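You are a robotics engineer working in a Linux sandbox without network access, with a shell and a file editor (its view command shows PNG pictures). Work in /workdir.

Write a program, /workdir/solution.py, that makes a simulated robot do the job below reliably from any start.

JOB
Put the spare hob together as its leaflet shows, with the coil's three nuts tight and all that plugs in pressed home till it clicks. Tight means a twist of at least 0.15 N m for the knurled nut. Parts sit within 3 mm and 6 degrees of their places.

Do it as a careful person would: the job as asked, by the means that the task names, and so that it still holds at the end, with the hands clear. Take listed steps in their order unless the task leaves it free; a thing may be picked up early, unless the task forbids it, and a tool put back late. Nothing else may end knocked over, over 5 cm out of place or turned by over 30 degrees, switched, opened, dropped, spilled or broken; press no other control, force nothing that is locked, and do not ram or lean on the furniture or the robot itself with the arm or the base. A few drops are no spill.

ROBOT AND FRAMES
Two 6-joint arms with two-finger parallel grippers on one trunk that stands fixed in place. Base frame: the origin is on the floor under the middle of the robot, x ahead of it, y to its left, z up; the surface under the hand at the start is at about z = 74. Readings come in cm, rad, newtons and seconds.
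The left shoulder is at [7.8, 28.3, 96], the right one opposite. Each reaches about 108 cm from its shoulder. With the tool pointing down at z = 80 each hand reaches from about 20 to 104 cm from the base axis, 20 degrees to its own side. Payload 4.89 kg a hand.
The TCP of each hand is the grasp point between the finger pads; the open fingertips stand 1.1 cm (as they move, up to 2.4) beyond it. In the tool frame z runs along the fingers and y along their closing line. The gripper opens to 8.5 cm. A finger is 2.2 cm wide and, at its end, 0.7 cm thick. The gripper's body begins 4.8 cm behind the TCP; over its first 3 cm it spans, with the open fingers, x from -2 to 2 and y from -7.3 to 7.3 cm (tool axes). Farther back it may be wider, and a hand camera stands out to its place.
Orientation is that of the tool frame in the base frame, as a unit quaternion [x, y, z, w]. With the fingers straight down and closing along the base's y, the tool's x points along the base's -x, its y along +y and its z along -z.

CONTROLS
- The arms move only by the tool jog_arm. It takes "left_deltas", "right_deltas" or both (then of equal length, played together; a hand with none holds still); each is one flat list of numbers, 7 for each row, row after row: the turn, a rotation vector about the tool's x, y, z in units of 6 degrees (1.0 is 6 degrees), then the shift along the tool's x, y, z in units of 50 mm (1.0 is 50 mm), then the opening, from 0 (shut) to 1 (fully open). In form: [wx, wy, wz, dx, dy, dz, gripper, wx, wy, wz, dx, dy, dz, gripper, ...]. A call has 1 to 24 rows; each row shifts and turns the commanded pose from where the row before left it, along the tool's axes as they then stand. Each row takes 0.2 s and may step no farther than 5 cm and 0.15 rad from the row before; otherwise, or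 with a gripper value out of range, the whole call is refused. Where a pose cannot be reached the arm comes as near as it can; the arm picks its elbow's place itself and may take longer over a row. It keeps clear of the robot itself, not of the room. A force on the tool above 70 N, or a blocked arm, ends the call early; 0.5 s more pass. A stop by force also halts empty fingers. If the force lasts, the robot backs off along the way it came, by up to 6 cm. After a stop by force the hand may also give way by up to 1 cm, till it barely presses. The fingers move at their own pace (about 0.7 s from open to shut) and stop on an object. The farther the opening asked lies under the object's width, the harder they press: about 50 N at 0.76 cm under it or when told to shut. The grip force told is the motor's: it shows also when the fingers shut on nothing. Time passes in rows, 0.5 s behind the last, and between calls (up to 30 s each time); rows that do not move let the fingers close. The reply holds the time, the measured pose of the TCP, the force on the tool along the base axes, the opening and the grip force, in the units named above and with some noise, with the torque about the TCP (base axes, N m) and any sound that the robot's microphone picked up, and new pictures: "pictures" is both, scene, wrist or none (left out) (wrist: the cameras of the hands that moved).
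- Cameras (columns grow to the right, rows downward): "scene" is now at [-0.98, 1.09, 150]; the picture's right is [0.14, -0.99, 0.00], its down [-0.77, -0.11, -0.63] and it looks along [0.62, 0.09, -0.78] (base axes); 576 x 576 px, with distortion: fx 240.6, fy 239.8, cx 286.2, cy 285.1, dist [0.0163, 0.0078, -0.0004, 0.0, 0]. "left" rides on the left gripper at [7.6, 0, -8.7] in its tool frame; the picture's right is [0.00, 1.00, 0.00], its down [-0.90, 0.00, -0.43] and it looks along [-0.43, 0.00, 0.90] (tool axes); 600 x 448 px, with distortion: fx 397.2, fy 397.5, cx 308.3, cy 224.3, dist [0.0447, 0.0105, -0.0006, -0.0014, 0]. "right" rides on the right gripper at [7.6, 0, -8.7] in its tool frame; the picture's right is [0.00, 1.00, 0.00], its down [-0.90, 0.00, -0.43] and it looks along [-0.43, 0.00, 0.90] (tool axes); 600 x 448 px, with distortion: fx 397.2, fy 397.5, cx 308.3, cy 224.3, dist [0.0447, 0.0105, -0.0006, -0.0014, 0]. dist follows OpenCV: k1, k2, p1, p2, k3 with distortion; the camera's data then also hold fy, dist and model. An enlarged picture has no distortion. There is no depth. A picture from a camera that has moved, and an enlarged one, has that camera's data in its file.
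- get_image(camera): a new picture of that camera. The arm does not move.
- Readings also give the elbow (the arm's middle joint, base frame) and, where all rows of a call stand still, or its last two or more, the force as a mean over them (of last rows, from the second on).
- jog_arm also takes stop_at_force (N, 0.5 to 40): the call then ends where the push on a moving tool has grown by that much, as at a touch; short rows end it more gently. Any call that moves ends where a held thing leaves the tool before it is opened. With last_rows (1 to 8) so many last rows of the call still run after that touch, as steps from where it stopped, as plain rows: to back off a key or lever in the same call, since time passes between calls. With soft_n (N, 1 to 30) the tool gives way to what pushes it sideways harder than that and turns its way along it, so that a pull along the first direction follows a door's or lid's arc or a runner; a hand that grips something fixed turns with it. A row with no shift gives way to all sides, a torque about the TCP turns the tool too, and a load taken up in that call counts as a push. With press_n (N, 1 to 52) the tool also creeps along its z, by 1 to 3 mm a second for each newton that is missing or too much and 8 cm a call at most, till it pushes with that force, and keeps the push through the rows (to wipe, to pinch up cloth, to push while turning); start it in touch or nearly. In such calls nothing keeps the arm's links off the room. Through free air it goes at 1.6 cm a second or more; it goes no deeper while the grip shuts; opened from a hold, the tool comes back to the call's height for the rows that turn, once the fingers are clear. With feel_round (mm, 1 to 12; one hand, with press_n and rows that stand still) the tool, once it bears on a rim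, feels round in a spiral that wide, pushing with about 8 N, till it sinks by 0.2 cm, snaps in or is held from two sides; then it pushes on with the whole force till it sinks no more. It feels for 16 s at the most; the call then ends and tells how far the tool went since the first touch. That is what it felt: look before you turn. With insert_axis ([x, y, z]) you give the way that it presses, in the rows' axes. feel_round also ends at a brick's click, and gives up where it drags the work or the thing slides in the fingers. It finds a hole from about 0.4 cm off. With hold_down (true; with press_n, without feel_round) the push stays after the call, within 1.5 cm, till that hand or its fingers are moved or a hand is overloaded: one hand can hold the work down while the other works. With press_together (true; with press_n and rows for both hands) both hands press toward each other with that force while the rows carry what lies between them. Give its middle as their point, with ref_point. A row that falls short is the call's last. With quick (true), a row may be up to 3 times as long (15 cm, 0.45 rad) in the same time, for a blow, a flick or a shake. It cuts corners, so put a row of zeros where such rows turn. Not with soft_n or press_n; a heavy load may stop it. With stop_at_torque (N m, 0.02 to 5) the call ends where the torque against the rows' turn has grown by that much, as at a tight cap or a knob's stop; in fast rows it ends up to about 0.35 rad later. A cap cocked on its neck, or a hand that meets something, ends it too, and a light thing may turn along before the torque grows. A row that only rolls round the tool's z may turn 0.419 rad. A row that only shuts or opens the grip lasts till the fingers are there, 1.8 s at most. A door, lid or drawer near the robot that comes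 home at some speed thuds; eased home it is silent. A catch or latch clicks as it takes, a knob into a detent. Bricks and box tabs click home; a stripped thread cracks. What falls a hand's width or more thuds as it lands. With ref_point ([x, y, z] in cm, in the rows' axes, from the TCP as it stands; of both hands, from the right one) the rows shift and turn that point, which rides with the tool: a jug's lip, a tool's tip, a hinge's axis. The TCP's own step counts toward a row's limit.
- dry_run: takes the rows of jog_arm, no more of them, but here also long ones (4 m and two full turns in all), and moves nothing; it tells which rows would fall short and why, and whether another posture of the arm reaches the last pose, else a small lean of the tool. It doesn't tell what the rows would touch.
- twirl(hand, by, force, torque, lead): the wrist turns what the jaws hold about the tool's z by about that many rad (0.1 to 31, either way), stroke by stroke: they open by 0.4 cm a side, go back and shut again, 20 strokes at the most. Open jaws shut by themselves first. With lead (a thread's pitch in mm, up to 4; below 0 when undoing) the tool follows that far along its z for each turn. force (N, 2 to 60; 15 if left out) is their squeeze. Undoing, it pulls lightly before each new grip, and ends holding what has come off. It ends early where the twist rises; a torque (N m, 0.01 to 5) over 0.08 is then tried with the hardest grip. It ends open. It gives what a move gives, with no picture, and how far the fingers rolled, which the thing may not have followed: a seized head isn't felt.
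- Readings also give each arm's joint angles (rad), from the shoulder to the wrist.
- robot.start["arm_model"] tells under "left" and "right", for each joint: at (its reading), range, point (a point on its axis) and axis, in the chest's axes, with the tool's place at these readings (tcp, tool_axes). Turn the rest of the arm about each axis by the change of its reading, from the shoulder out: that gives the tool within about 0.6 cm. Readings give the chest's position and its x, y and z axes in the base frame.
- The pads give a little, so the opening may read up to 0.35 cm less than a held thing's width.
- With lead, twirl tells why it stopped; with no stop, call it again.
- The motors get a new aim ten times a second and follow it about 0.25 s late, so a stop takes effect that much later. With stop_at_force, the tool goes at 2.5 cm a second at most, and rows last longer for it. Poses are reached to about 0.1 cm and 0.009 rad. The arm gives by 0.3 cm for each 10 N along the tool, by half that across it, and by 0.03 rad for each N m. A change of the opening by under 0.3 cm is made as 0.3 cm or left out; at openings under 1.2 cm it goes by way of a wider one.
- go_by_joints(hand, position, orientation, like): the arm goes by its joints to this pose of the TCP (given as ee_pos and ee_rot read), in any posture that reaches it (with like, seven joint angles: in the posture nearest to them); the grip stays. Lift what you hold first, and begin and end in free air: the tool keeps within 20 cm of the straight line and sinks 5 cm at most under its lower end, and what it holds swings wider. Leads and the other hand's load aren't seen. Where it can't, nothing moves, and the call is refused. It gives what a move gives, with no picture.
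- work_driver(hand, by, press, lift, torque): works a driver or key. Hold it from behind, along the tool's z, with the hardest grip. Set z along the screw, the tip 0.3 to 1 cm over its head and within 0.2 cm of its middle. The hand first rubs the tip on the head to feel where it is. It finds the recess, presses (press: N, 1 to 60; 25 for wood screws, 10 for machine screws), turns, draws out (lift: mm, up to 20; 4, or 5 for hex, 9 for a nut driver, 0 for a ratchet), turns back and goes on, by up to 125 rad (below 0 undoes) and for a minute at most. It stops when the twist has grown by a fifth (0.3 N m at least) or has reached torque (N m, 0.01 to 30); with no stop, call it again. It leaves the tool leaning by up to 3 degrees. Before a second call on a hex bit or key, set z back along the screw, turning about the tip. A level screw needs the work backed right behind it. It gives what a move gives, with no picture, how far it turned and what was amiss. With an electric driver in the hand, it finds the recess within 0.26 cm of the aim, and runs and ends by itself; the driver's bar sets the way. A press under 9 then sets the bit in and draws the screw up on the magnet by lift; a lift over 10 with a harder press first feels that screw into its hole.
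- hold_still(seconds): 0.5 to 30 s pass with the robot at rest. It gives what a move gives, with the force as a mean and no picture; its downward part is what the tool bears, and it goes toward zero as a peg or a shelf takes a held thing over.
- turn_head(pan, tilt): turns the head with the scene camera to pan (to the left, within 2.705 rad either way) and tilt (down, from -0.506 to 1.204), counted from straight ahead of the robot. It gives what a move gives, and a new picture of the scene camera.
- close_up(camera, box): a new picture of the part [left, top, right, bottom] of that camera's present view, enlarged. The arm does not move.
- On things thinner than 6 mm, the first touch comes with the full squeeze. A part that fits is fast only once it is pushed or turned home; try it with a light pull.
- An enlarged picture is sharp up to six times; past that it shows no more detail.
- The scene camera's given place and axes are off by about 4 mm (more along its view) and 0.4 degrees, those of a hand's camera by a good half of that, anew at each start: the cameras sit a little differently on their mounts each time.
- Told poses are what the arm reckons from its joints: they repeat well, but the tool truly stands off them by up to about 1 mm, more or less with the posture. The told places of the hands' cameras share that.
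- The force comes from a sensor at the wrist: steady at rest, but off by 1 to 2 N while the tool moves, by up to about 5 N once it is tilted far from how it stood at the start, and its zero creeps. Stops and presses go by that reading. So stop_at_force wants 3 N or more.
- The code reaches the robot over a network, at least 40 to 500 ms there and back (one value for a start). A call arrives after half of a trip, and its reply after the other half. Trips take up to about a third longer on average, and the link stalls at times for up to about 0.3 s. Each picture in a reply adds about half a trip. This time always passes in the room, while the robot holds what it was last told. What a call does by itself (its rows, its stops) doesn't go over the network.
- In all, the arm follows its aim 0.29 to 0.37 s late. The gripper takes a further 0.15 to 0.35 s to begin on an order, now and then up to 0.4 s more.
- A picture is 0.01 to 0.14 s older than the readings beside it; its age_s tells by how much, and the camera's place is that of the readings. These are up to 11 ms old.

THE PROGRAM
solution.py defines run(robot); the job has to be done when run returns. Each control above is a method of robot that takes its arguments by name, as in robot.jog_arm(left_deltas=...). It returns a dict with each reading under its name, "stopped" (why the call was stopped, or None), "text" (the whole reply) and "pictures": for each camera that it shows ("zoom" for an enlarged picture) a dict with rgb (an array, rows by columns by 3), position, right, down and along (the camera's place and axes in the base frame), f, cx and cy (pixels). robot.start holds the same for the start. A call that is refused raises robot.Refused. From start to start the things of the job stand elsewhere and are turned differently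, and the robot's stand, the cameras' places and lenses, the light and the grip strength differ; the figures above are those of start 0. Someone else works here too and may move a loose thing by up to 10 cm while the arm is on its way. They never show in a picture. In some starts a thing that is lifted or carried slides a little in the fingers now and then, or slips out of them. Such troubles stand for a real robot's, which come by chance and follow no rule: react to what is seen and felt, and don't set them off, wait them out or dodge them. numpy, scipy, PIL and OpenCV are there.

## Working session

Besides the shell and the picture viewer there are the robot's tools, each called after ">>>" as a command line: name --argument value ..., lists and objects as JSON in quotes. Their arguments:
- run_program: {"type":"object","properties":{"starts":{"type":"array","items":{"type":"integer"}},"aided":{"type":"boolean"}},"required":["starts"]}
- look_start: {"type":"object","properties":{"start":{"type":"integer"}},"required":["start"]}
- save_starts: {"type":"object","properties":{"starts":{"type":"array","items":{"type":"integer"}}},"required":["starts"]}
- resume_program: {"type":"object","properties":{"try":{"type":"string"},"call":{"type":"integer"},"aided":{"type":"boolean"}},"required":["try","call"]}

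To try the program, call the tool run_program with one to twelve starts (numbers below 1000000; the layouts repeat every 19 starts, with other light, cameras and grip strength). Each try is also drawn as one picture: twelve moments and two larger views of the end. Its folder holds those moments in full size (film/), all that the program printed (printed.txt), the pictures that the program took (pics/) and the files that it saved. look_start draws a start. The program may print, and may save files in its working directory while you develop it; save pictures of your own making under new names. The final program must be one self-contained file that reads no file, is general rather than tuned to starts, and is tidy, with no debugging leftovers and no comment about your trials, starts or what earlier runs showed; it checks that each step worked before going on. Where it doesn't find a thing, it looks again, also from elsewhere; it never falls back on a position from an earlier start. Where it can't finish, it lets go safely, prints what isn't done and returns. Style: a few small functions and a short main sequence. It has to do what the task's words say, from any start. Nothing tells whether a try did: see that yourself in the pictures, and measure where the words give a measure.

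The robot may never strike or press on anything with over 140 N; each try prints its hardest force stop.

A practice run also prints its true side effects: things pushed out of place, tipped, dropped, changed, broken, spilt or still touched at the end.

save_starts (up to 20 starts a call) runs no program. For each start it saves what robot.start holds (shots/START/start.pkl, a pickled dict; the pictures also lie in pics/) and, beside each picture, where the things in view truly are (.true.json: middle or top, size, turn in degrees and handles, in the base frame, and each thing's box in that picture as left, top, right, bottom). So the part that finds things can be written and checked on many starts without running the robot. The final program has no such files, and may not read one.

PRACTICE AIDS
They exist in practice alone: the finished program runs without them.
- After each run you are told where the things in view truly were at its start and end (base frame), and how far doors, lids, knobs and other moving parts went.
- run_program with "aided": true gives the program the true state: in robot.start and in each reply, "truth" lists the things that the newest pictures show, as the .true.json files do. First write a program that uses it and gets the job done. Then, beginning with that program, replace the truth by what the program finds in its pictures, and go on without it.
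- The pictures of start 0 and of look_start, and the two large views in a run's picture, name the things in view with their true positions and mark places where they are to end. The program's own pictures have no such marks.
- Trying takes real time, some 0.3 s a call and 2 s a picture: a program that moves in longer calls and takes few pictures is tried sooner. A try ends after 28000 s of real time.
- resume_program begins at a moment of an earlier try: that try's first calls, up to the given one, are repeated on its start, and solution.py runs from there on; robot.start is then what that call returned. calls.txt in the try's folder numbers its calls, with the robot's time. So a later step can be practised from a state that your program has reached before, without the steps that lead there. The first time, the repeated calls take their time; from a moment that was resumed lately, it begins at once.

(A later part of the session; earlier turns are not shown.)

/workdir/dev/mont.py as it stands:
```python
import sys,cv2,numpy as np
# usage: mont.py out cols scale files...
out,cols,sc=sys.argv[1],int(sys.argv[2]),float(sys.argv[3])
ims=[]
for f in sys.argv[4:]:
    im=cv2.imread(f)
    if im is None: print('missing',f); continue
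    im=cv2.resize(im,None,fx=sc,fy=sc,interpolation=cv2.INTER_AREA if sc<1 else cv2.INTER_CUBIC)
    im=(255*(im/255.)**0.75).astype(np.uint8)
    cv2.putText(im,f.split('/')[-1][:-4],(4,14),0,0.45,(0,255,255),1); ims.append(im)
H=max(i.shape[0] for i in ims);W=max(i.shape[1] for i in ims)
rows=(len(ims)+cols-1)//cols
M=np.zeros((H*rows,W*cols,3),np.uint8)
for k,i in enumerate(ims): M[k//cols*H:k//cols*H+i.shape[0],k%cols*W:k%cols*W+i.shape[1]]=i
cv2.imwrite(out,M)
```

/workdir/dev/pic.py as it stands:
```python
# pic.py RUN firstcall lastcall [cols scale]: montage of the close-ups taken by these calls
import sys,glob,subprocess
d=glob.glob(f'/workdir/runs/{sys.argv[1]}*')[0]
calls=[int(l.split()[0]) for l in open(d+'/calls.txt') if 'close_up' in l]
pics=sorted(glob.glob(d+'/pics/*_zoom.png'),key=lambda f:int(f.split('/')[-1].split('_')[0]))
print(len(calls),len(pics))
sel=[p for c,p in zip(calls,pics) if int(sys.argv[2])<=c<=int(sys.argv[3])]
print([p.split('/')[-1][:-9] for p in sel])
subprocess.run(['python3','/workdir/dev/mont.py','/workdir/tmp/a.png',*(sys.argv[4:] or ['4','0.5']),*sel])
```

>>> run_program --starts '[95,96,97,98,99,100,101,102,103,104]'

```text
start 95: the program ran to its end; ended at 1801 s after 750 calls; force stops 0; side effects: none; picture: runs/054_start95/film.png
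truly, at the start (base frame, cm): fan middle [67.8, -12.7, 74.7], turned 96.0 degrees; heat sink middle [92.6, -28.7, 75.2], turned -175.0 degrees; copper choke middle [47.6, 14.1, 74.7], turned -77.0 degrees; copper coil middle [82.4, -9.9, 74.9], turned -99.0 degrees; white spacer middle [50.2, -20.1, 75.4], turned -115.0 degrees; white spacer middle [84.5, -32.2, 75.4], turned -63.0 degrees; white spacer middle [82.5, -25.7, 75.4], turned 78.0 degrees; glass-topped cover middle [75.9, 46.7, 77.7], turned 87.0 degrees; black capacitor middle [87.8, 19.0, 74.8], turned 105.0 degrees; black capacitor middle [69.9, -23.6, 74.8], turned 40.0 degrees; blue relay middle [48.4, -26.1, 74.9], turned -9.0 degrees; yellow filter middle [49.8, -30.4, 74.6], turned 62.0 degrees; fuse middle [60.8, 47.8, 75.2], turned -90.0 degrees; control board middle [45.6, 25.2, 75.2], turned 45.0 degrees; knurled nut middle [59.7, -5.0, 74.7], turned -84.0 degrees; knurled nut middle [45.5, -8.3, 74.7], turned -143.0 degrees
truly, at the end (base frame, cm): glass-topped cover middle [72.0, 13.3, 78.6], turned -90.0 degrees; black capacitor middle [73.0, 7.3, 76.2], turned 90.0 degrees; fuse middle [69.0, 13.3, 76.5], turned 90.0 degrees; control board middle [63.4, 13.3, 78.6], turned -90.0 degrees; knurled nut middle [81.9, 13.3, 79.0], turned -9.0 degrees; hob knob middle [63.4, 9.3, 81.7], turned 95.0 degrees; red fibre washer middle [60.0, -45.7, 74.4], turned -90.0 degrees; red fibre washer middle [60.0, -40.2, 74.4], turned -90.0 degrees; mill drawer middle [63.2, -53.2, 75.9], turned -90.0 degrees
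Trying again: the hand does not hold the control board.
Trying again: something slipped out of the left hand.
The hob is put together.

start 96: the program ran to its end; ended at 1828 s after 827 calls; force stops 0; side effects: none; picture: runs/054_start96/film.png
truly, at the start (base frame, cm): fan middle [87.2, -20.9, 74.7], turned 0.0 degrees; heat sink middle [77.4, -15.5, 75.2], turned 72.0 degrees; copper choke middle [67.3, 15.2, 74.7], turned -35.0 degrees; copper coil middle [99.5, -8.6, 74.9], turned -92.0 degrees; white spacer middle [60.6, -2.5, 75.4], turned -32.0 degrees; white spacer middle [77.0, -6.7, 75.4], turned 137.0 degrees; white spacer middle [81.9, -8.5, 75.4], turned -12.0 degrees; glass-topped cover middle [94.5, 38.3, 77.7], turned 2.0 degrees; black capacitor middle [68.9, -32.3, 74.8], turned -123.0 degrees; black capacitor middle [86.4, -10.2, 74.8], turned 162.0 degrees; blue relay middle [68.1, -22.0, 74.9], turned -160.0 degrees; yellow filter middle [81.1, -25.3, 74.6], turned 168.0 degrees; fuse middle [75.8, 47.8, 75.2], turned -90.0 degrees; control board middle [68.3, 3.7, 75.2], turned -88.0 degrees; knurled nut middle [74.7, -25.5, 74.7], turned -105.0 degrees; knurled nut middle [65.6, -14.6, 74.7], turned -96.0 degrees
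truly, at the end (base frame, cm): copper choke middle [80.1, 16.6, 75.8], turned -95.0 degrees; copper coil middle [82.0, 10.7, 78.7], turned -89.0 degrees; white spacer middle [88.5, 10.8, 76.5], turned -10.0 degrees; white spacer middle [76.2, 18.1, 76.5], turned 146.0 degrees; white spacer middle [76.5, 3.0, 76.5], turned -9.0 degrees; glass-topped cover middle [78.5, 10.7, 78.6], turned -89.0 degrees; black capacitor middle [79.8, 4.6, 76.2], turned 92.0 degrees; fuse middle [75.6, 10.6, 76.5], turned -89.0 degrees; control board middle [70.0, 10.4, 78.6], turned -88.0 degrees; hob knob middle [70.1, 6.4, 81.7], turned -102.0 degrees
Trying again: something slipped out of the left hand.
Trying again: the choke is not where it was.
Trying again: the cover met something.
The hob is put together.

start 97: the program ran to its end; ended at 1175 s after 685 calls; force stops 0; side effects: none; picture: runs/054_start97/film.png
truly, at the start (base frame, cm): fan middle [83.9, -24.9, 74.7], turned -72.0 degrees; heat sink middle [84.5, -32.2, 75.2], turned 161.0 degrees; copper choke middle [56.1, 6.1, 74.7], turned 156.0 degrees; copper coil middle [87.9, -8.0, 74.9], turned -80.0 degrees; white spacer middle [72.5, -0.2, 75.4], turned 146.0 degrees; white spacer middle [59.7, -40.8, 75.4], turned -163.0 degrees; white spacer middle [72.5, -14.0, 75.4], turned -27.0 degrees; glass-topped cover middle [82.4, 43.1, 77.7], turned -109.0 degrees; black capacitor middle [54.8, -12.2, 74.8], turned 48.0 degrees; black capacitor middle [69.3, -8.4, 74.8], turned -21.0 degrees; blue relay middle [94.8, -24.5, 74.9], turned 57.0 degrees; yellow filter middle [64.4, -13.8, 74.6], turned -17.0 degrees; fuse middle [65.8, 47.8, 75.2], turned -90.0 degrees; control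 board middle [50.7, 20.1, 75.2], turned -81.0 degrees; knurled nut middle [63.9, -21.7, 74.7], turned 165.0 degrees; knurled nut middle [70.8, -19.6, 74.7], turned -176.0 degrees
truly, at the end (base frame, cm): fan middle [84.4, 19.5, 75.8], turned -90.0 degrees; heat sink middle [85.8, 7.7, 76.3], turned 90.0 degrees; copper choke middle [78.5, 19.2, 75.8], turned 101.0 degrees; copper coil middle [63.9, 7.8, 79.4], turned -76.0 degrees; white spacer middle [86.9, 13.2, 76.5], turned 159.0 degrees; white spacer middle [74.8, 20.7, 76.5], turned -159.0 degrees; white spacer middle [74.8, 5.7, 76.5], turned -31.0 degrees; glass-topped cover middle [84.1, 40.0, 77.7], turned 165.0 degrees; black capacitor middle [81.5, 7.3, 76.2], turned 90.0 degrees; black capacitor middle [78.0, 7.3, 76.2], turned -90.0 degrees; blue relay middle [82.6, 13.3, 76.1], turned -90.0 degrees; yellow filter middle [78.6, 13.3, 76.0], turned -90.0 degrees; fuse middle [74.0, 13.2, 76.5], turned 90.0 degrees; control board middle [68.4, 13.3, 78.6], turned -90.0 degrees; knurled nut middle [63.9, -21.7, 74.7], turned 165.0 degrees; knurled nut middle [70.8, -19.6, 74.7], turned -176.0 degrees
Trying again: something slipped out of the left hand.
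Trying again: something slipped out of the left hand.
Stopped: the coil is nowhere to be seen. Not put in: coil, nut, nut, nut, red cap, cover, knob.

start 98: the program ran to its end; ended at 1469 s after 725 calls; force stops 0; side effects: none; picture: runs/054_start98/film.png
truly, at the start (base frame, cm): fan middle [84.8, 6.7, 74.7], turned -75.0 degrees; heat sink middle [61.1, -7.3, 75.2], turned 145.0 degrees; copper choke middle [67.7, -34.8, 74.7], turned -7.0 degrees; copper coil middle [75.8, -12.2, 74.9], turned -96.0 degrees; white spacer middle [57.0, -15.0, 75.4], turned -111.0 degrees; white spacer middle [50.7, 1.2, 75.4], turned 125.0 degrees; white spacer middle [50.7, 17.0, 75.4], turned -53.0 degrees; glass-topped cover middle [73.3, 36.2, 77.7], turned 91.0 degrees; black capacitor middle [89.6, -17.7, 74.8], turned -41.0 degrees; black capacitor middle [55.7, -25.5, 74.8], turned -159.0 degrees; blue relay middle [41.3, -37.4, 74.9], turned -121.0 degrees; yellow filter middle [46.9, -19.7, 74.6], turned 41.0 degrees; fuse middle [55.8, 47.8, 75.2], turned -90.0 degrees; control board middle [62.8, 54.7, 75.2], turned 157.0 degrees; knurled nut middle [52.9, -12.5, 74.7], turned 143.0 degrees; knurled nut middle [60.5, -23.8, 74.7], turned -148.0 degrees
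truly, at the end (base frame, cm): fan middle [74.4, 19.5, 75.8], turned -90.0 degrees; copper coil middle [70.4, 13.3, 78.7], turned -90.0 degrees; white spacer middle [76.9, 13.3, 76.5], turned 127.0 degrees; white spacer middle [64.8, 5.8, 76.5], turned -64.0 degrees; glass-topped cover middle [67.0, 13.3, 78.6], turned -90.0 degrees; fuse middle [64.0, 13.4, 76.5], turned -90.0 degrees; control board middle [58.4, 13.3, 78.6], turned -90.0 degrees; hob knob middle [58.4, 9.3, 81.7], turned -74.0 degrees; red fibre washer middle [55.0, -45.7, 74.4], turned -90.0 degrees; red fibre washer middle [55.0, -40.2, 74.4], turned -90.0 degrees; mill drawer middle [58.2, -53.2, 75.9], turned -90.0 degrees; small thumb nut middle [61.0, -45.7, 74.7], turned -90.0 degrees; small thumb nut middle [61.0, -40.2, 74.7], turned -90.0 degrees
The hob is put together.

start 99: the program ran to its end; ended at 1744 s after 884 calls; force stops 0; side effects: none; picture: runs/054_start99/film.png
truly, at the start (base frame, cm): fan middle [73.0, -9.9, 74.7], turned 122.0 degrees; heat sink middle [80.1, -33.3, 75.2], turned 68.0 degrees; copper choke middle [62.5, -7.3, 74.7], turned 111.0 degrees; copper coil middle [88.5, -7.8, 74.9], turned -95.0 degrees; white spacer middle [59.2, 10.3, 75.4], turned 168.0 degrees; white spacer middle [75.3, -1.4, 75.4], turned 132.0 degrees; white spacer middle [62.4, -26.3, 75.4], turned 34.0 degrees; glass-topped cover middle [78.9, 43.3, 77.7], turned -175.0 degrees; black capacitor middle [84.0, -21.3, 74.8], turned 158.0 degrees; black capacitor middle [67.2, -20.2, 74.8], turned -18.0 degrees; blue relay middle [66.2, -12.6, 74.9], turned -95.0 degrees; yellow filter middle [48.1, -24.9, 74.6], turned -92.0 degrees; fuse middle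 [65.8, 47.8, 75.2], turned -90.0 degrees; control board middle [47.9, 34.7, 75.2], turned 164.0 degrees; knurled nut middle [103.0, -18.5, 74.7], turned 38.0 degrees; knurled nut middle [54.2, 17.5, 74.7], turned 46.0 degrees
truly, at the end (base frame, cm): glass-topped cover middle [76.9, 13.2, 78.6], turned -90.0 degrees; fuse middle [74.0, 13.2, 76.7], turned 90.0 degrees; control board middle [68.4, 13.3, 78.6], turned -90.0 degrees; hob knob middle [68.4, 9.3, 81.7], turned 68.0 degrees
Trying again: the heat sink is not where it was.
Trying again: the left hand was held up on its way (None).
The hob is put together.

start 100: the program ran to its end; ended at 1434 s after 659 calls; force stops 0; side effects: none; picture: runs/054_start100/film.png
truly, at the start (base frame, cm): fan middle [91.2, -29.5, 74.7], turned 104.0 degrees; heat sink middle [40.9, -26.5, 75.2], turned 94.0 degrees; copper choke middle [62.8, -19.3, 74.7], turned 110.0 degrees; copper coil middle [78.3, -8.6, 74.9], turned -93.0 degrees; white spacer middle [70.5, -27.4, 75.4], turned -69.0 degrees; white spacer middle [43.3, -12.3, 75.4], turned 62.0 degrees; white spacer middle [50.1, 6.4, 75.4], turned 91.0 degrees; glass-topped cover middle [72.9, 44.6, 77.7], turned -91.0 degrees; black capacitor middle [65.2, -3.8, 74.8], turned 13.0 degrees; black capacitor middle [69.0, -34.4, 74.8], turned -75.0 degrees; blue relay middle [51.9, 2.2, 74.9], turned -36.0 degrees; yellow filter middle [59.9, -12.1, 74.6], turned 141.0 degrees; fuse middle [55.8, 47.8, 75.2], turned -90.0 degrees; control board middle [41.1, 17.5, 75.2], turned -57.0 degrees; knurled nut middle [66.4, 28.2, 74.7], turned 16.0 degrees; knurled nut middle [82.1, 23.3, 74.7], turned -105.0 degrees
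truly, at the end (base frame, cm): copper coil middle [70.1, 13.1, 78.7], turned -91.0 degrees; white spacer middle [64.7, 20.7, 76.5], turned 86.0 degrees; glass-topped cover middle [66.8, 13.2, 78.6], turned -91.0 degrees; blue relay middle [72.4, 13.0, 76.0], turned 89.0 degrees; fuse middle [63.8, 13.1, 76.5], turned 89.0 degrees; control board middle [58.2, 13.3, 78.6], turned -91.0 degrees; knurled nut middle [64.4, 5.7, 79.0], turned -3.0 degrees; knurled nut middle [76.7, 12.9, 79.0], turned -120.0 degrees; knurled nut middle [64.7, 20.7, 79.0], turned -42.0 degrees; hob knob middle [58.1, 9.3, 81.7], turned -77.0 degrees; red fibre washer middle [55.0, -45.7, 74.4], turned -90.0 degrees; red fibre washer middle [55.0, -40.2, 74.4], turned -90.0 degrees; mill drawer middle [58.2, -53.2, 75.9], turned -90.0 degrees; small thumb nut middle [61.0, -45.7, 74.7], turned -90.0 degrees; small thumb nut middle [61.0, -40.2, 74.7], turned -90.0 degrees
Trying again: the capacitor is not where it was.
The hob is put together.

start 101: the program ran to its end; ended at 1729 s after 863 calls; force stops 0; side effects: none; picture: runs/054_start101/film.png
truly, at the start (base frame, cm): fan middle [73.7, -19.7, 74.7], turned -148.0 degrees; heat sink middle [65.6, -28.8, 75.2], turned -7.0 degrees; copper choke middle [53.5, 18.2, 74.7], turned -96.0 degrees; copper coil middle [88.5, -12.2, 74.9], turned -91.0 degrees; white spacer middle [76.4, -10.0, 75.4], turned 12.0 degrees; white spacer middle [46.4, -32.8, 75.4], turned 82.0 degrees; white spacer middle [65.8, 0.2, 75.4], turned 130.0 degrees; glass-topped cover middle [82.6, 43.6, 77.7], turned -106.0 degrees; black capacitor middle [55.4, -11.1, 74.8], turned 142.0 degrees; black capacitor middle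 [53.5, -0.7, 74.8], turned -10.0 degrees; blue relay middle [59.3, -2.9, 74.9], turned -38.0 degrees; yellow filter middle [73.7, -35.1, 74.6], turned -112.0 degrees; fuse middle [65.8, 47.8, 75.2], turned -90.0 degrees; control board middle [59.6, 43.5, 75.2], turned 60.0 degrees; knurled nut middle [57.5, 9.9, 74.7], turned -118.0 degrees; knurled nut middle [84.6, -23.9, 74.7], turned -171.0 degrees
truly, at the end (base frame, cm): copper choke middle [78.6, 19.6, 75.8], turned -103.0 degrees; copper coil middle [80.4, 13.6, 78.7], turned -90.0 degrees; white spacer middle [86.9, 13.7, 76.5], turned 126.0 degrees; glass-topped cover middle [77.0, 13.6, 78.6], turned -90.0 degrees; black capacitor middle [81.6, 7.6, 76.2], turned -90.0 degrees; blue relay middle [82.6, 13.6, 76.0], turned 90.0 degrees; fuse middle [74.0, 13.6, 76.5], turned 90.0 degrees; control board middle [68.4, 13.6, 78.6], turned -90.0 degrees; knurled nut middle [86.9, 13.6, 79.0], turned -127.0 degrees; hob knob middle [68.4, 9.6, 81.7], turned 135.0 degrees
The hob is put together.

start 102: the program ran to its end; ended at 1699 s after 762 calls; force stops 0; side effects: none; picture: runs/054_start102/film.png
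truly, at the start (base frame, cm): fan middle [65.4, -5.9, 74.7], turned -148.0 degrees; heat sink middle [53.4, -15.6, 75.2], turned 71.0 degrees; copper choke middle [60.7, -25.1, 74.7], turned -59.0 degrees; copper coil middle [89.9, -7.2, 74.9], turned -89.0 degrees; white spacer middle [77.8, -22.2, 75.4], turned 151.0 degrees; white spacer middle [55.3, -4.3, 75.4], turned 50.0 degrees; white spacer middle [94.9, -23.2, 75.4], turned 33.0 degrees; glass-topped cover middle [83.0, 39.5, 77.7], turned -90.0 degrees; black capacitor middle [68.5, -26.9, 74.8], turned -39.0 degrees; black capacitor middle [88.9, -31.1, 74.8], turned -3.0 degrees; blue relay middle [57.9, 19.9, 74.9], turned 157.0 degrees; yellow filter middle [87.7, -24.1, 74.6], turned 143.0 degrees; control board middle [76.0, 54.7, 75.2], turned 164.0 degrees; knurled nut middle [68.1, 27.0, 74.7], turned 102.0 degrees; knurled nut middle [78.5, -16.7, 74.7], turned 50.0 degrees; knurled nut middle [80.2, -27.6, 74.7], turned 74.0 degrees
truly, at the end (base frame, cm): fan middle [84.4, 19.5, 75.8], turned -180.0 degrees; copper coil middle [80.3, 13.3, 78.7], turned -90.0 degrees; white spacer middle [86.8, 13.3, 76.5], turned 49.0 degrees; glass-topped cover middle [76.9, 13.3, 78.6], turned -90.0 degrees; blue relay middle [82.6, 13.3, 76.1], turned 90.0 degrees; control board middle [68.4, 13.2, 78.6], turned -90.0 degrees; knurled nut middle [86.9, 13.3, 79.0], turned 88.0 degrees; knurled nut middle [74.7, 20.8, 79.0], turned 25.0 degrees; hob knob middle [68.4, 9.2, 81.7], turned -46.0 degrees
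The hob is put together.

start 103: the program ran to its end; ended at 1581 s after 778 calls; force stops 0; side effects: none; picture: runs/054_start103/film.png
truly, at the start (base frame, cm): fan middle [89.5, -19.8, 74.7], turned 165.0 degrees; heat sink middle [50.7, 10.0, 75.2], turned -155.0 degrees; copper choke middle [58.6, 15.7, 74.7], turned -173.0 degrees; copper coil middle [80.1, -2.2, 74.9], turned -73.0 degrees; white spacer middle [62.6, -15.0, 75.4], turned -116.0 degrees; white spacer middle [98.0, -15.6, 75.4], turned 38.0 degrees; white spacer middle [58.5, 2.1, 75.4], turned 169.0 degrees; glass-topped cover middle [90.5, 51.8, 77.7], turned 2.0 degrees; black capacitor middle [55.7, -3.3, 74.8], turned 81.0 degrees; black capacitor middle [57.6, -12.0, 74.8], turned -3.0 degrees; blue relay middle [60.1, 29.6, 74.9], turned -9.0 degrees; yellow filter middle [68.3, -25.0, 74.6], turned 142.0 degrees; fuse middle [70.8, 57.8, 75.2], turned -90.0 degrees; control board middle [68.4, 41.5, 75.2], turned -5.0 degrees; knurled nut middle [96.9, 12.4, 74.7], turned -98.0 degrees; knurled nut middle [81.5, -24.4, 74.7], turned 5.0 degrees
truly, at the end (base frame, cm): copper choke middle [83.6, 29.3, 75.8], turned -162.0 degrees; copper coil middle [85.4, 23.3, 78.7], turned -90.0 degrees; glass-topped cover middle [81.9, 23.4, 78.6], turned -90.0 degrees; blue relay middle [87.6, 23.3, 76.0], turned -90.0 degrees; fuse middle [78.9, 23.4, 76.5], turned -90.0 degrees; control board middle [73.3, 23.3, 78.6], turned -90.0 degrees; knurled nut middle [79.8, 30.8, 79.0], turned -150.0 degrees; hob knob middle [73.3, 19.3, 81.7], turned 4.0 degrees
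Trying again: something slipped out of the left hand.
Trying again: something slipped out of the left hand.
The hob is put together.

start 104: the program ran to its end; ended at 1873 s after 800 calls; force stops 0; side effects: none; picture: runs/054_start104/film.png
truly, at the start (base frame, cm): fan middle [97.5, -27.7, 74.7], turned 119.0 degrees; heat sink middle [55.5, -29.7, 75.2], turned -176.0 degrees; copper choke middle [67.9, 31.4, 74.7], turned 65.0 degrees; copper coil middle [93.8, -9.4, 74.9], turned -89.0 degrees; white spacer middle [75.5, -24.5, 75.4], turned -37.0 degrees; white spacer middle [67.1, -17.1, 75.4], turned -114.0 degrees; white spacer middle [64.4, -23.5, 75.4], turned 136.0 degrees; glass-topped cover middle [88.1, 42.8, 77.7], turned -73.0 degrees; black capacitor middle [83.8, -22.9, 74.8], turned 133.0 degrees; black capacitor middle [80.7, -29.3, 74.8], turned -62.0 degrees; blue relay middle [100.0, 4.4, 74.9], turned 156.0 degrees; yellow filter middle [55.4, -5.0, 74.6], turned 158.0 degrees; fuse middle [70.8, 47.8, 75.2], turned -90.0 degrees; control board middle [57.0, 35.2, 75.2], turned -107.0 degrees; knurled nut middle [74.7, -18.9, 74.7], turned -39.0 degrees; knurled nut middle [71.1, -25.9, 74.7], turned -79.0 degrees
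truly, at the end (base frame, cm): copper choke middle [81.0, 19.9, 75.8], turned -29.0 degrees; glass-topped cover middle [79.5, 13.8, 78.6], turned -89.0 degrees; blue relay middle [85.2, 13.9, 76.0], turned 91.0 degrees; fuse middle [76.6, 13.8, 76.5], turned -89.0 degrees; control board middle [71.0, 13.7, 78.6], turned -89.0 degrees; hob knob middle [71.0, 9.7, 81.7], turned 17.0 degrees
Trying again: something slipped out of the left hand.
Trying again: the cover met something.
Trying again: the cover met something.
The hob is put together.
```

```bash
cd /workdir; cp -r src tmp/src_054; python3 dev/pic.py 054_start97 672 685 3 0.7; cp tmp/a.png tmp/b.png; python3 dev/pic.py 054_start99 470 640 9 0.28; grep twirl runs/054_start99/calls.txt | head -1
```

```text
245 245
['734', '736', '737', '739', '740', '743', '744']
326 326
['526', '532', '541', '546', '549', '550', '560', '561', '563', '564', '565', '566', '567', '569', '570', '571', '572', '573', '574', '575', '577', '578', '579', '581', '582', '584', '587', '589', '590', '593', '599', '607', '611', '618', '628', '632', '637', '641', '642', '650', '657', '661', '662', '672', '673', '675', '681', '684', '685', '694', '695']
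715 1046.9 s twirl
```

View /workdir/tmp/b.png

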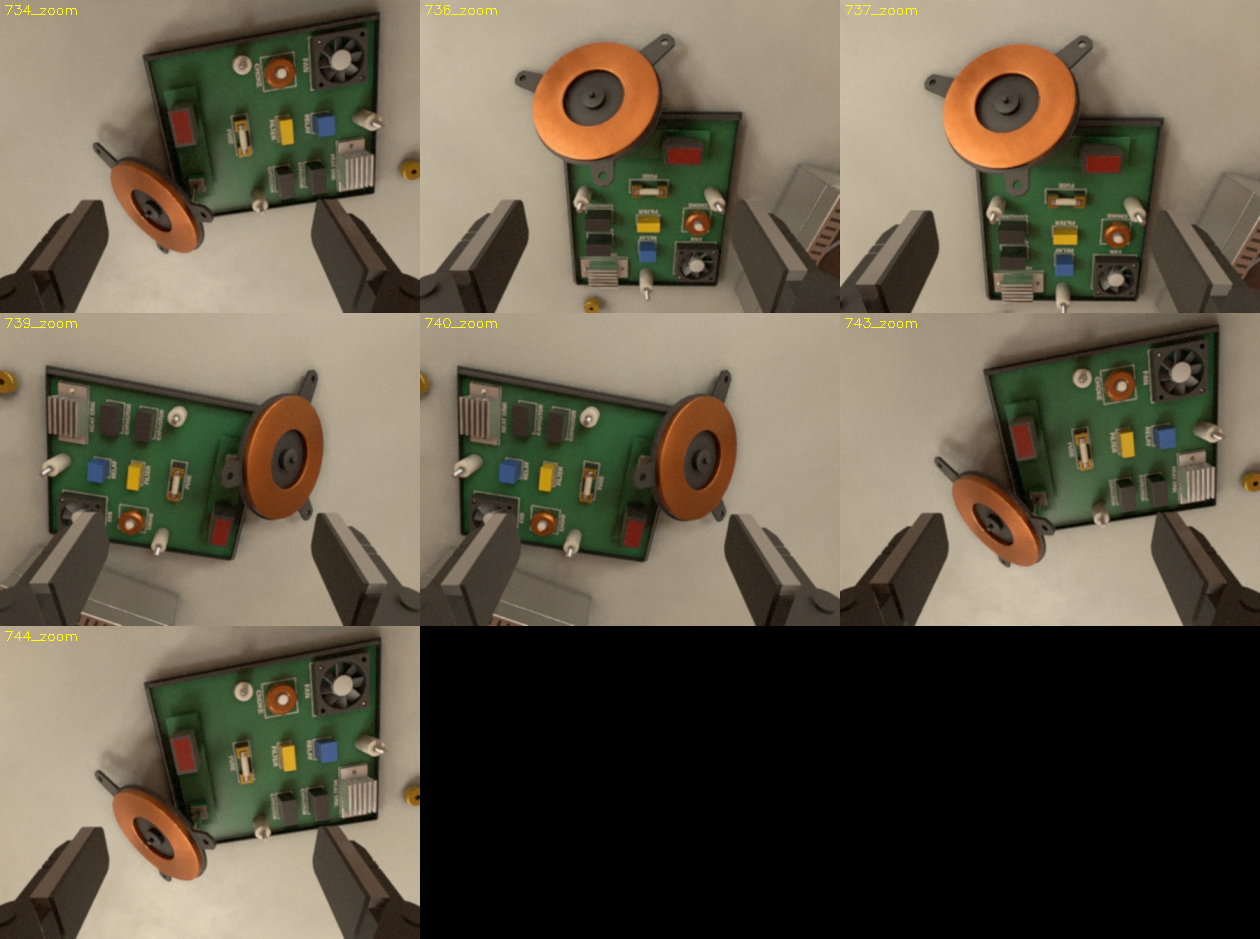

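View /workdir/tmp/a.png

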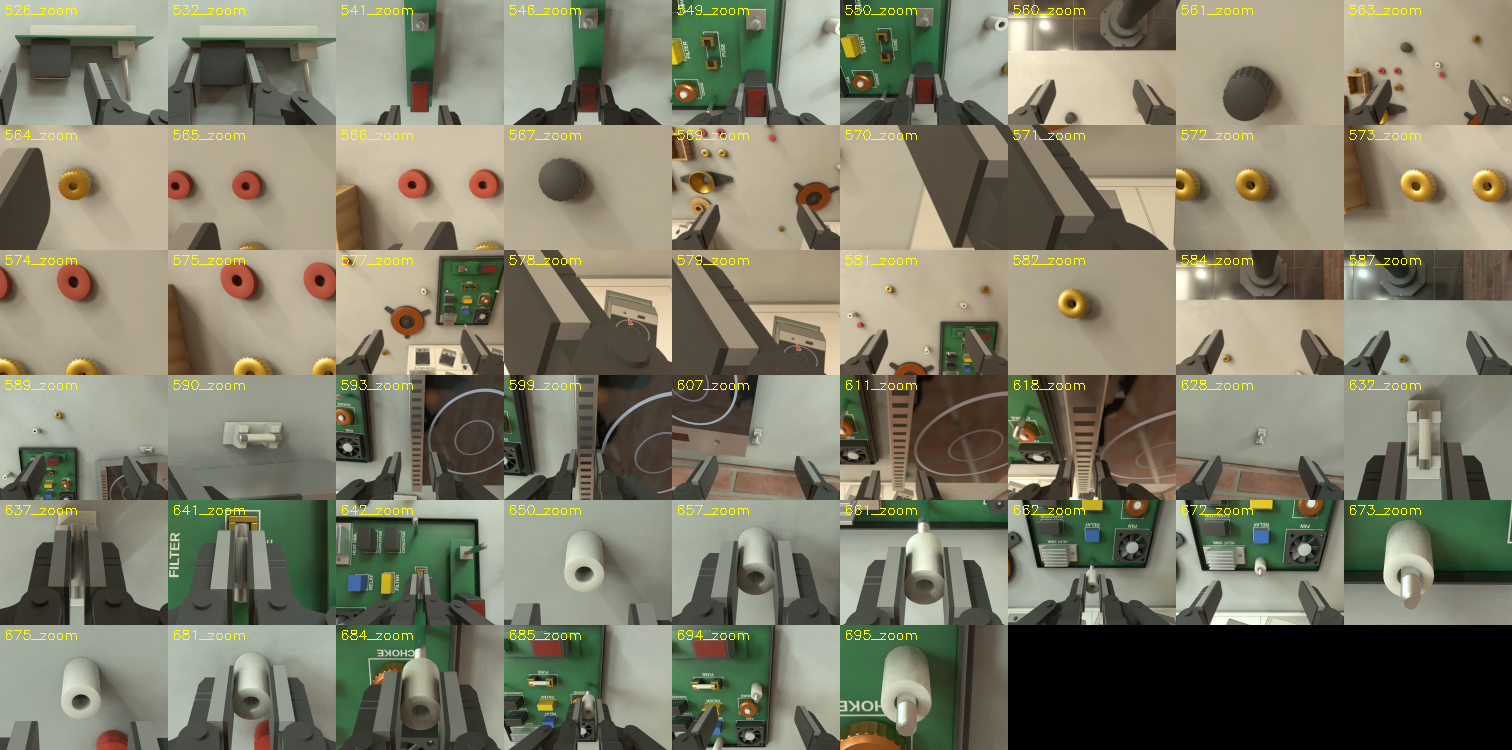

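```bash
cd /workdir && cmp solution.py runs/054_start104/solution.py && echo "same as tested" && python3 dev/lint.py; grep -n "open(\|pickle\|log(\"\|shot(" solution.py; python3 - <<'E'
import cv2,numpy as np
ims=[]
for s in (95,96,98,99,100,101,102,103,104):
    im=cv2.imread(f'runs/054_start{s}/film.png')[660:860,190:440]; im=cv2.resize(im,None,fx=2,fy=2,interpolation=cv2.INTER_CUBIC)
    import glob
    f=cv2.imread(sorted(glob.glob(f'runs/054_start{s}/film/*.png'))[-1]); h,w=f.shape[:2]
    im=cv2.resize(f[int(.2*h):int(.62*h),int(.22*w):int(.75*w)],(500,400),interpolation=cv2.INTER_CUBIC)
    cv2.putText(im,str(s),(5,22),0,.8,(0,255,255),2); ims.append(im)
cv2.imwrite('tmp/a.png',np.vstack([np.hstack(ims[i:i+3]) for i in (0,3,6)]))
E
```

```text
same as tested
```

View /workdir/tmp/a.png

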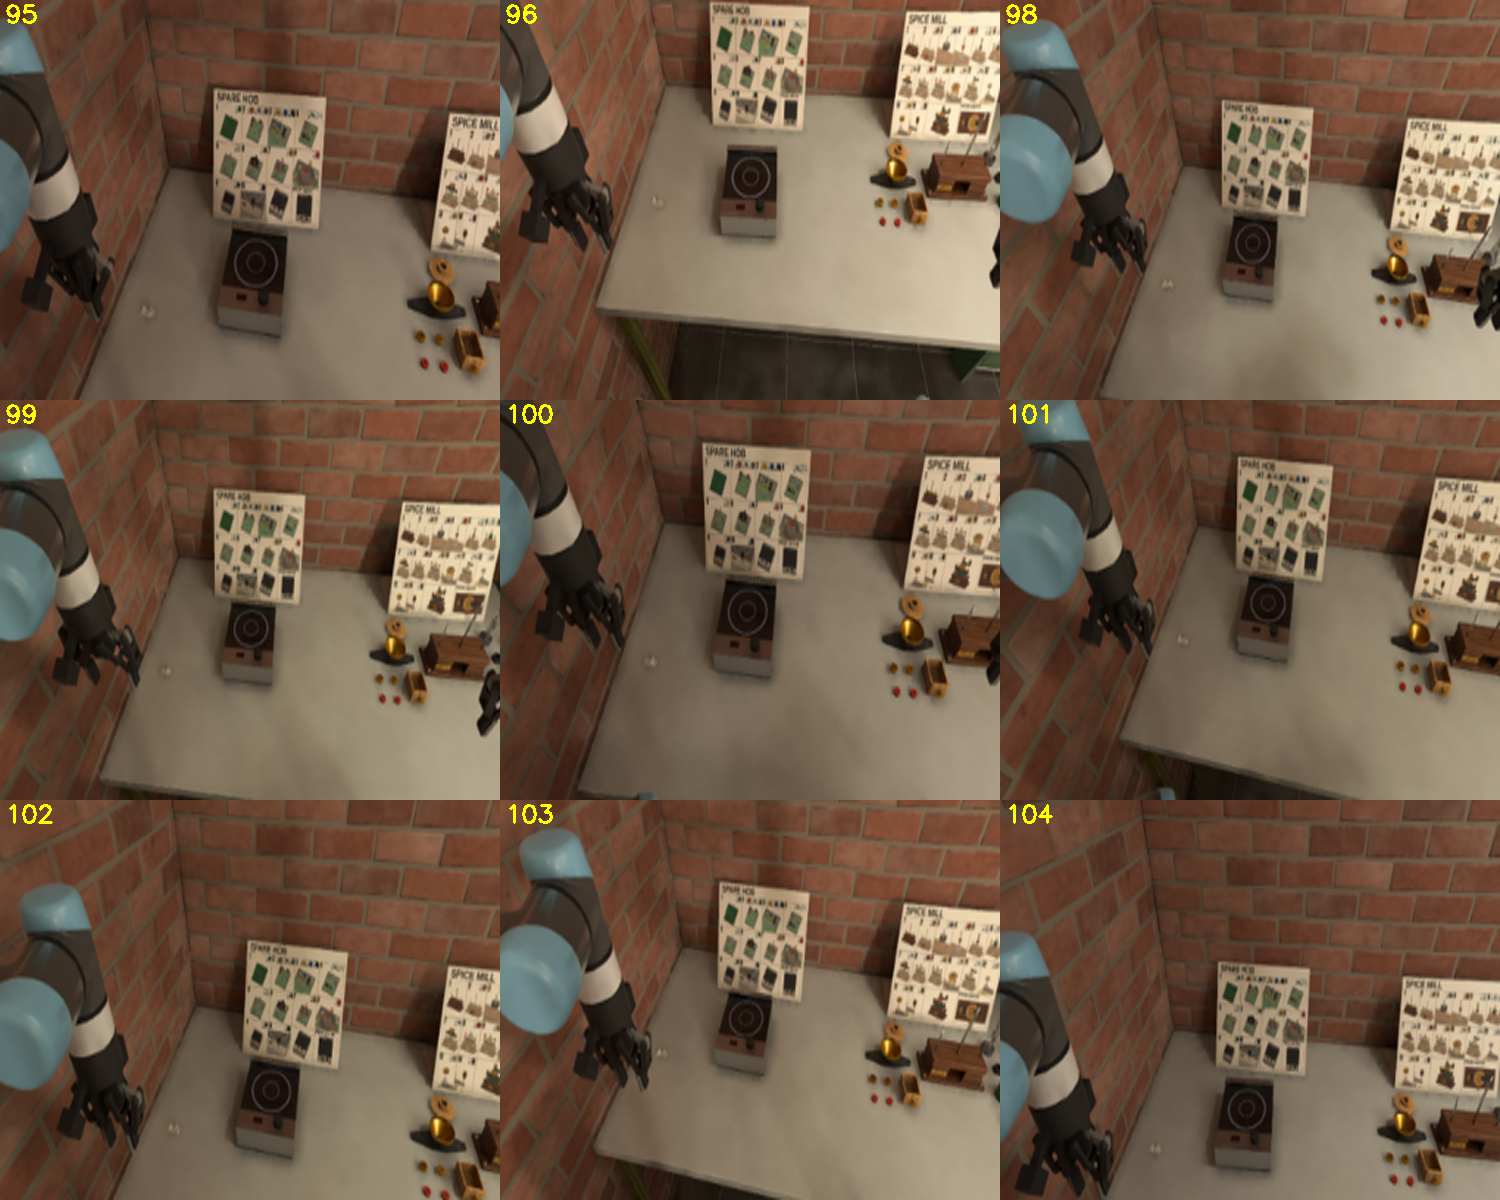

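```bash
cd /workdir && wc -l solution.py && md5sum solution.py tmp/solution_054.py runs/054_*/solution.py 2>/dev/null; python3 -m py_compile solution.py && echo compiled; ls runs | tail -15; grep -n -E "open\(|np\.load|pickle|imread|imwrite|truth|\.save\(" solution.py | head
```

```text
1848 solution.py
13d2e7e52b5fa9a0ecf2d8725abdc144  solution.py
13d2e7e52b5fa9a0ecf2d8725abdc144  tmp/solution_054.py
13d2e7e52b5fa9a0ecf2d8725abdc144  runs/054_start100/solution.py
13d2e7e52b5fa9a0ecf2d8725abdc144  runs/054_start101/solution.py
13d2e7e52b5fa9a0ecf2d8725abdc144  runs/054_start102/solution.py
13d2e7e52b5fa9a0ecf2d8725abdc144  runs/054_start103/solution.py
13d2e7e52b5fa9a0ecf2d8725abdc144  runs/054_start104/solution.py
13d2e7e52b5fa9a0ecf2d8725abdc144  runs/054_start95/solution.py
13d2e7e52b5fa9a0ecf2d8725abdc144  runs/054_start96/solution.py
13d2e7e52b5fa9a0ecf2d8725abdc144  runs/054_start97/solution.py
13d2e7e52b5fa9a0ecf2d8725abdc144  runs/054_start98/solution.py
13d2e7e52b5fa9a0ecf2d8725abdc144  runs/054_start99/solution.py
compiled
051_start91
051_start92
051_start93
051_start94
053_start88
054_start100
054_start101
054_start102
054_start103
054_start104
054_start95
054_start96
054_start97
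054_start98
054_start99
```

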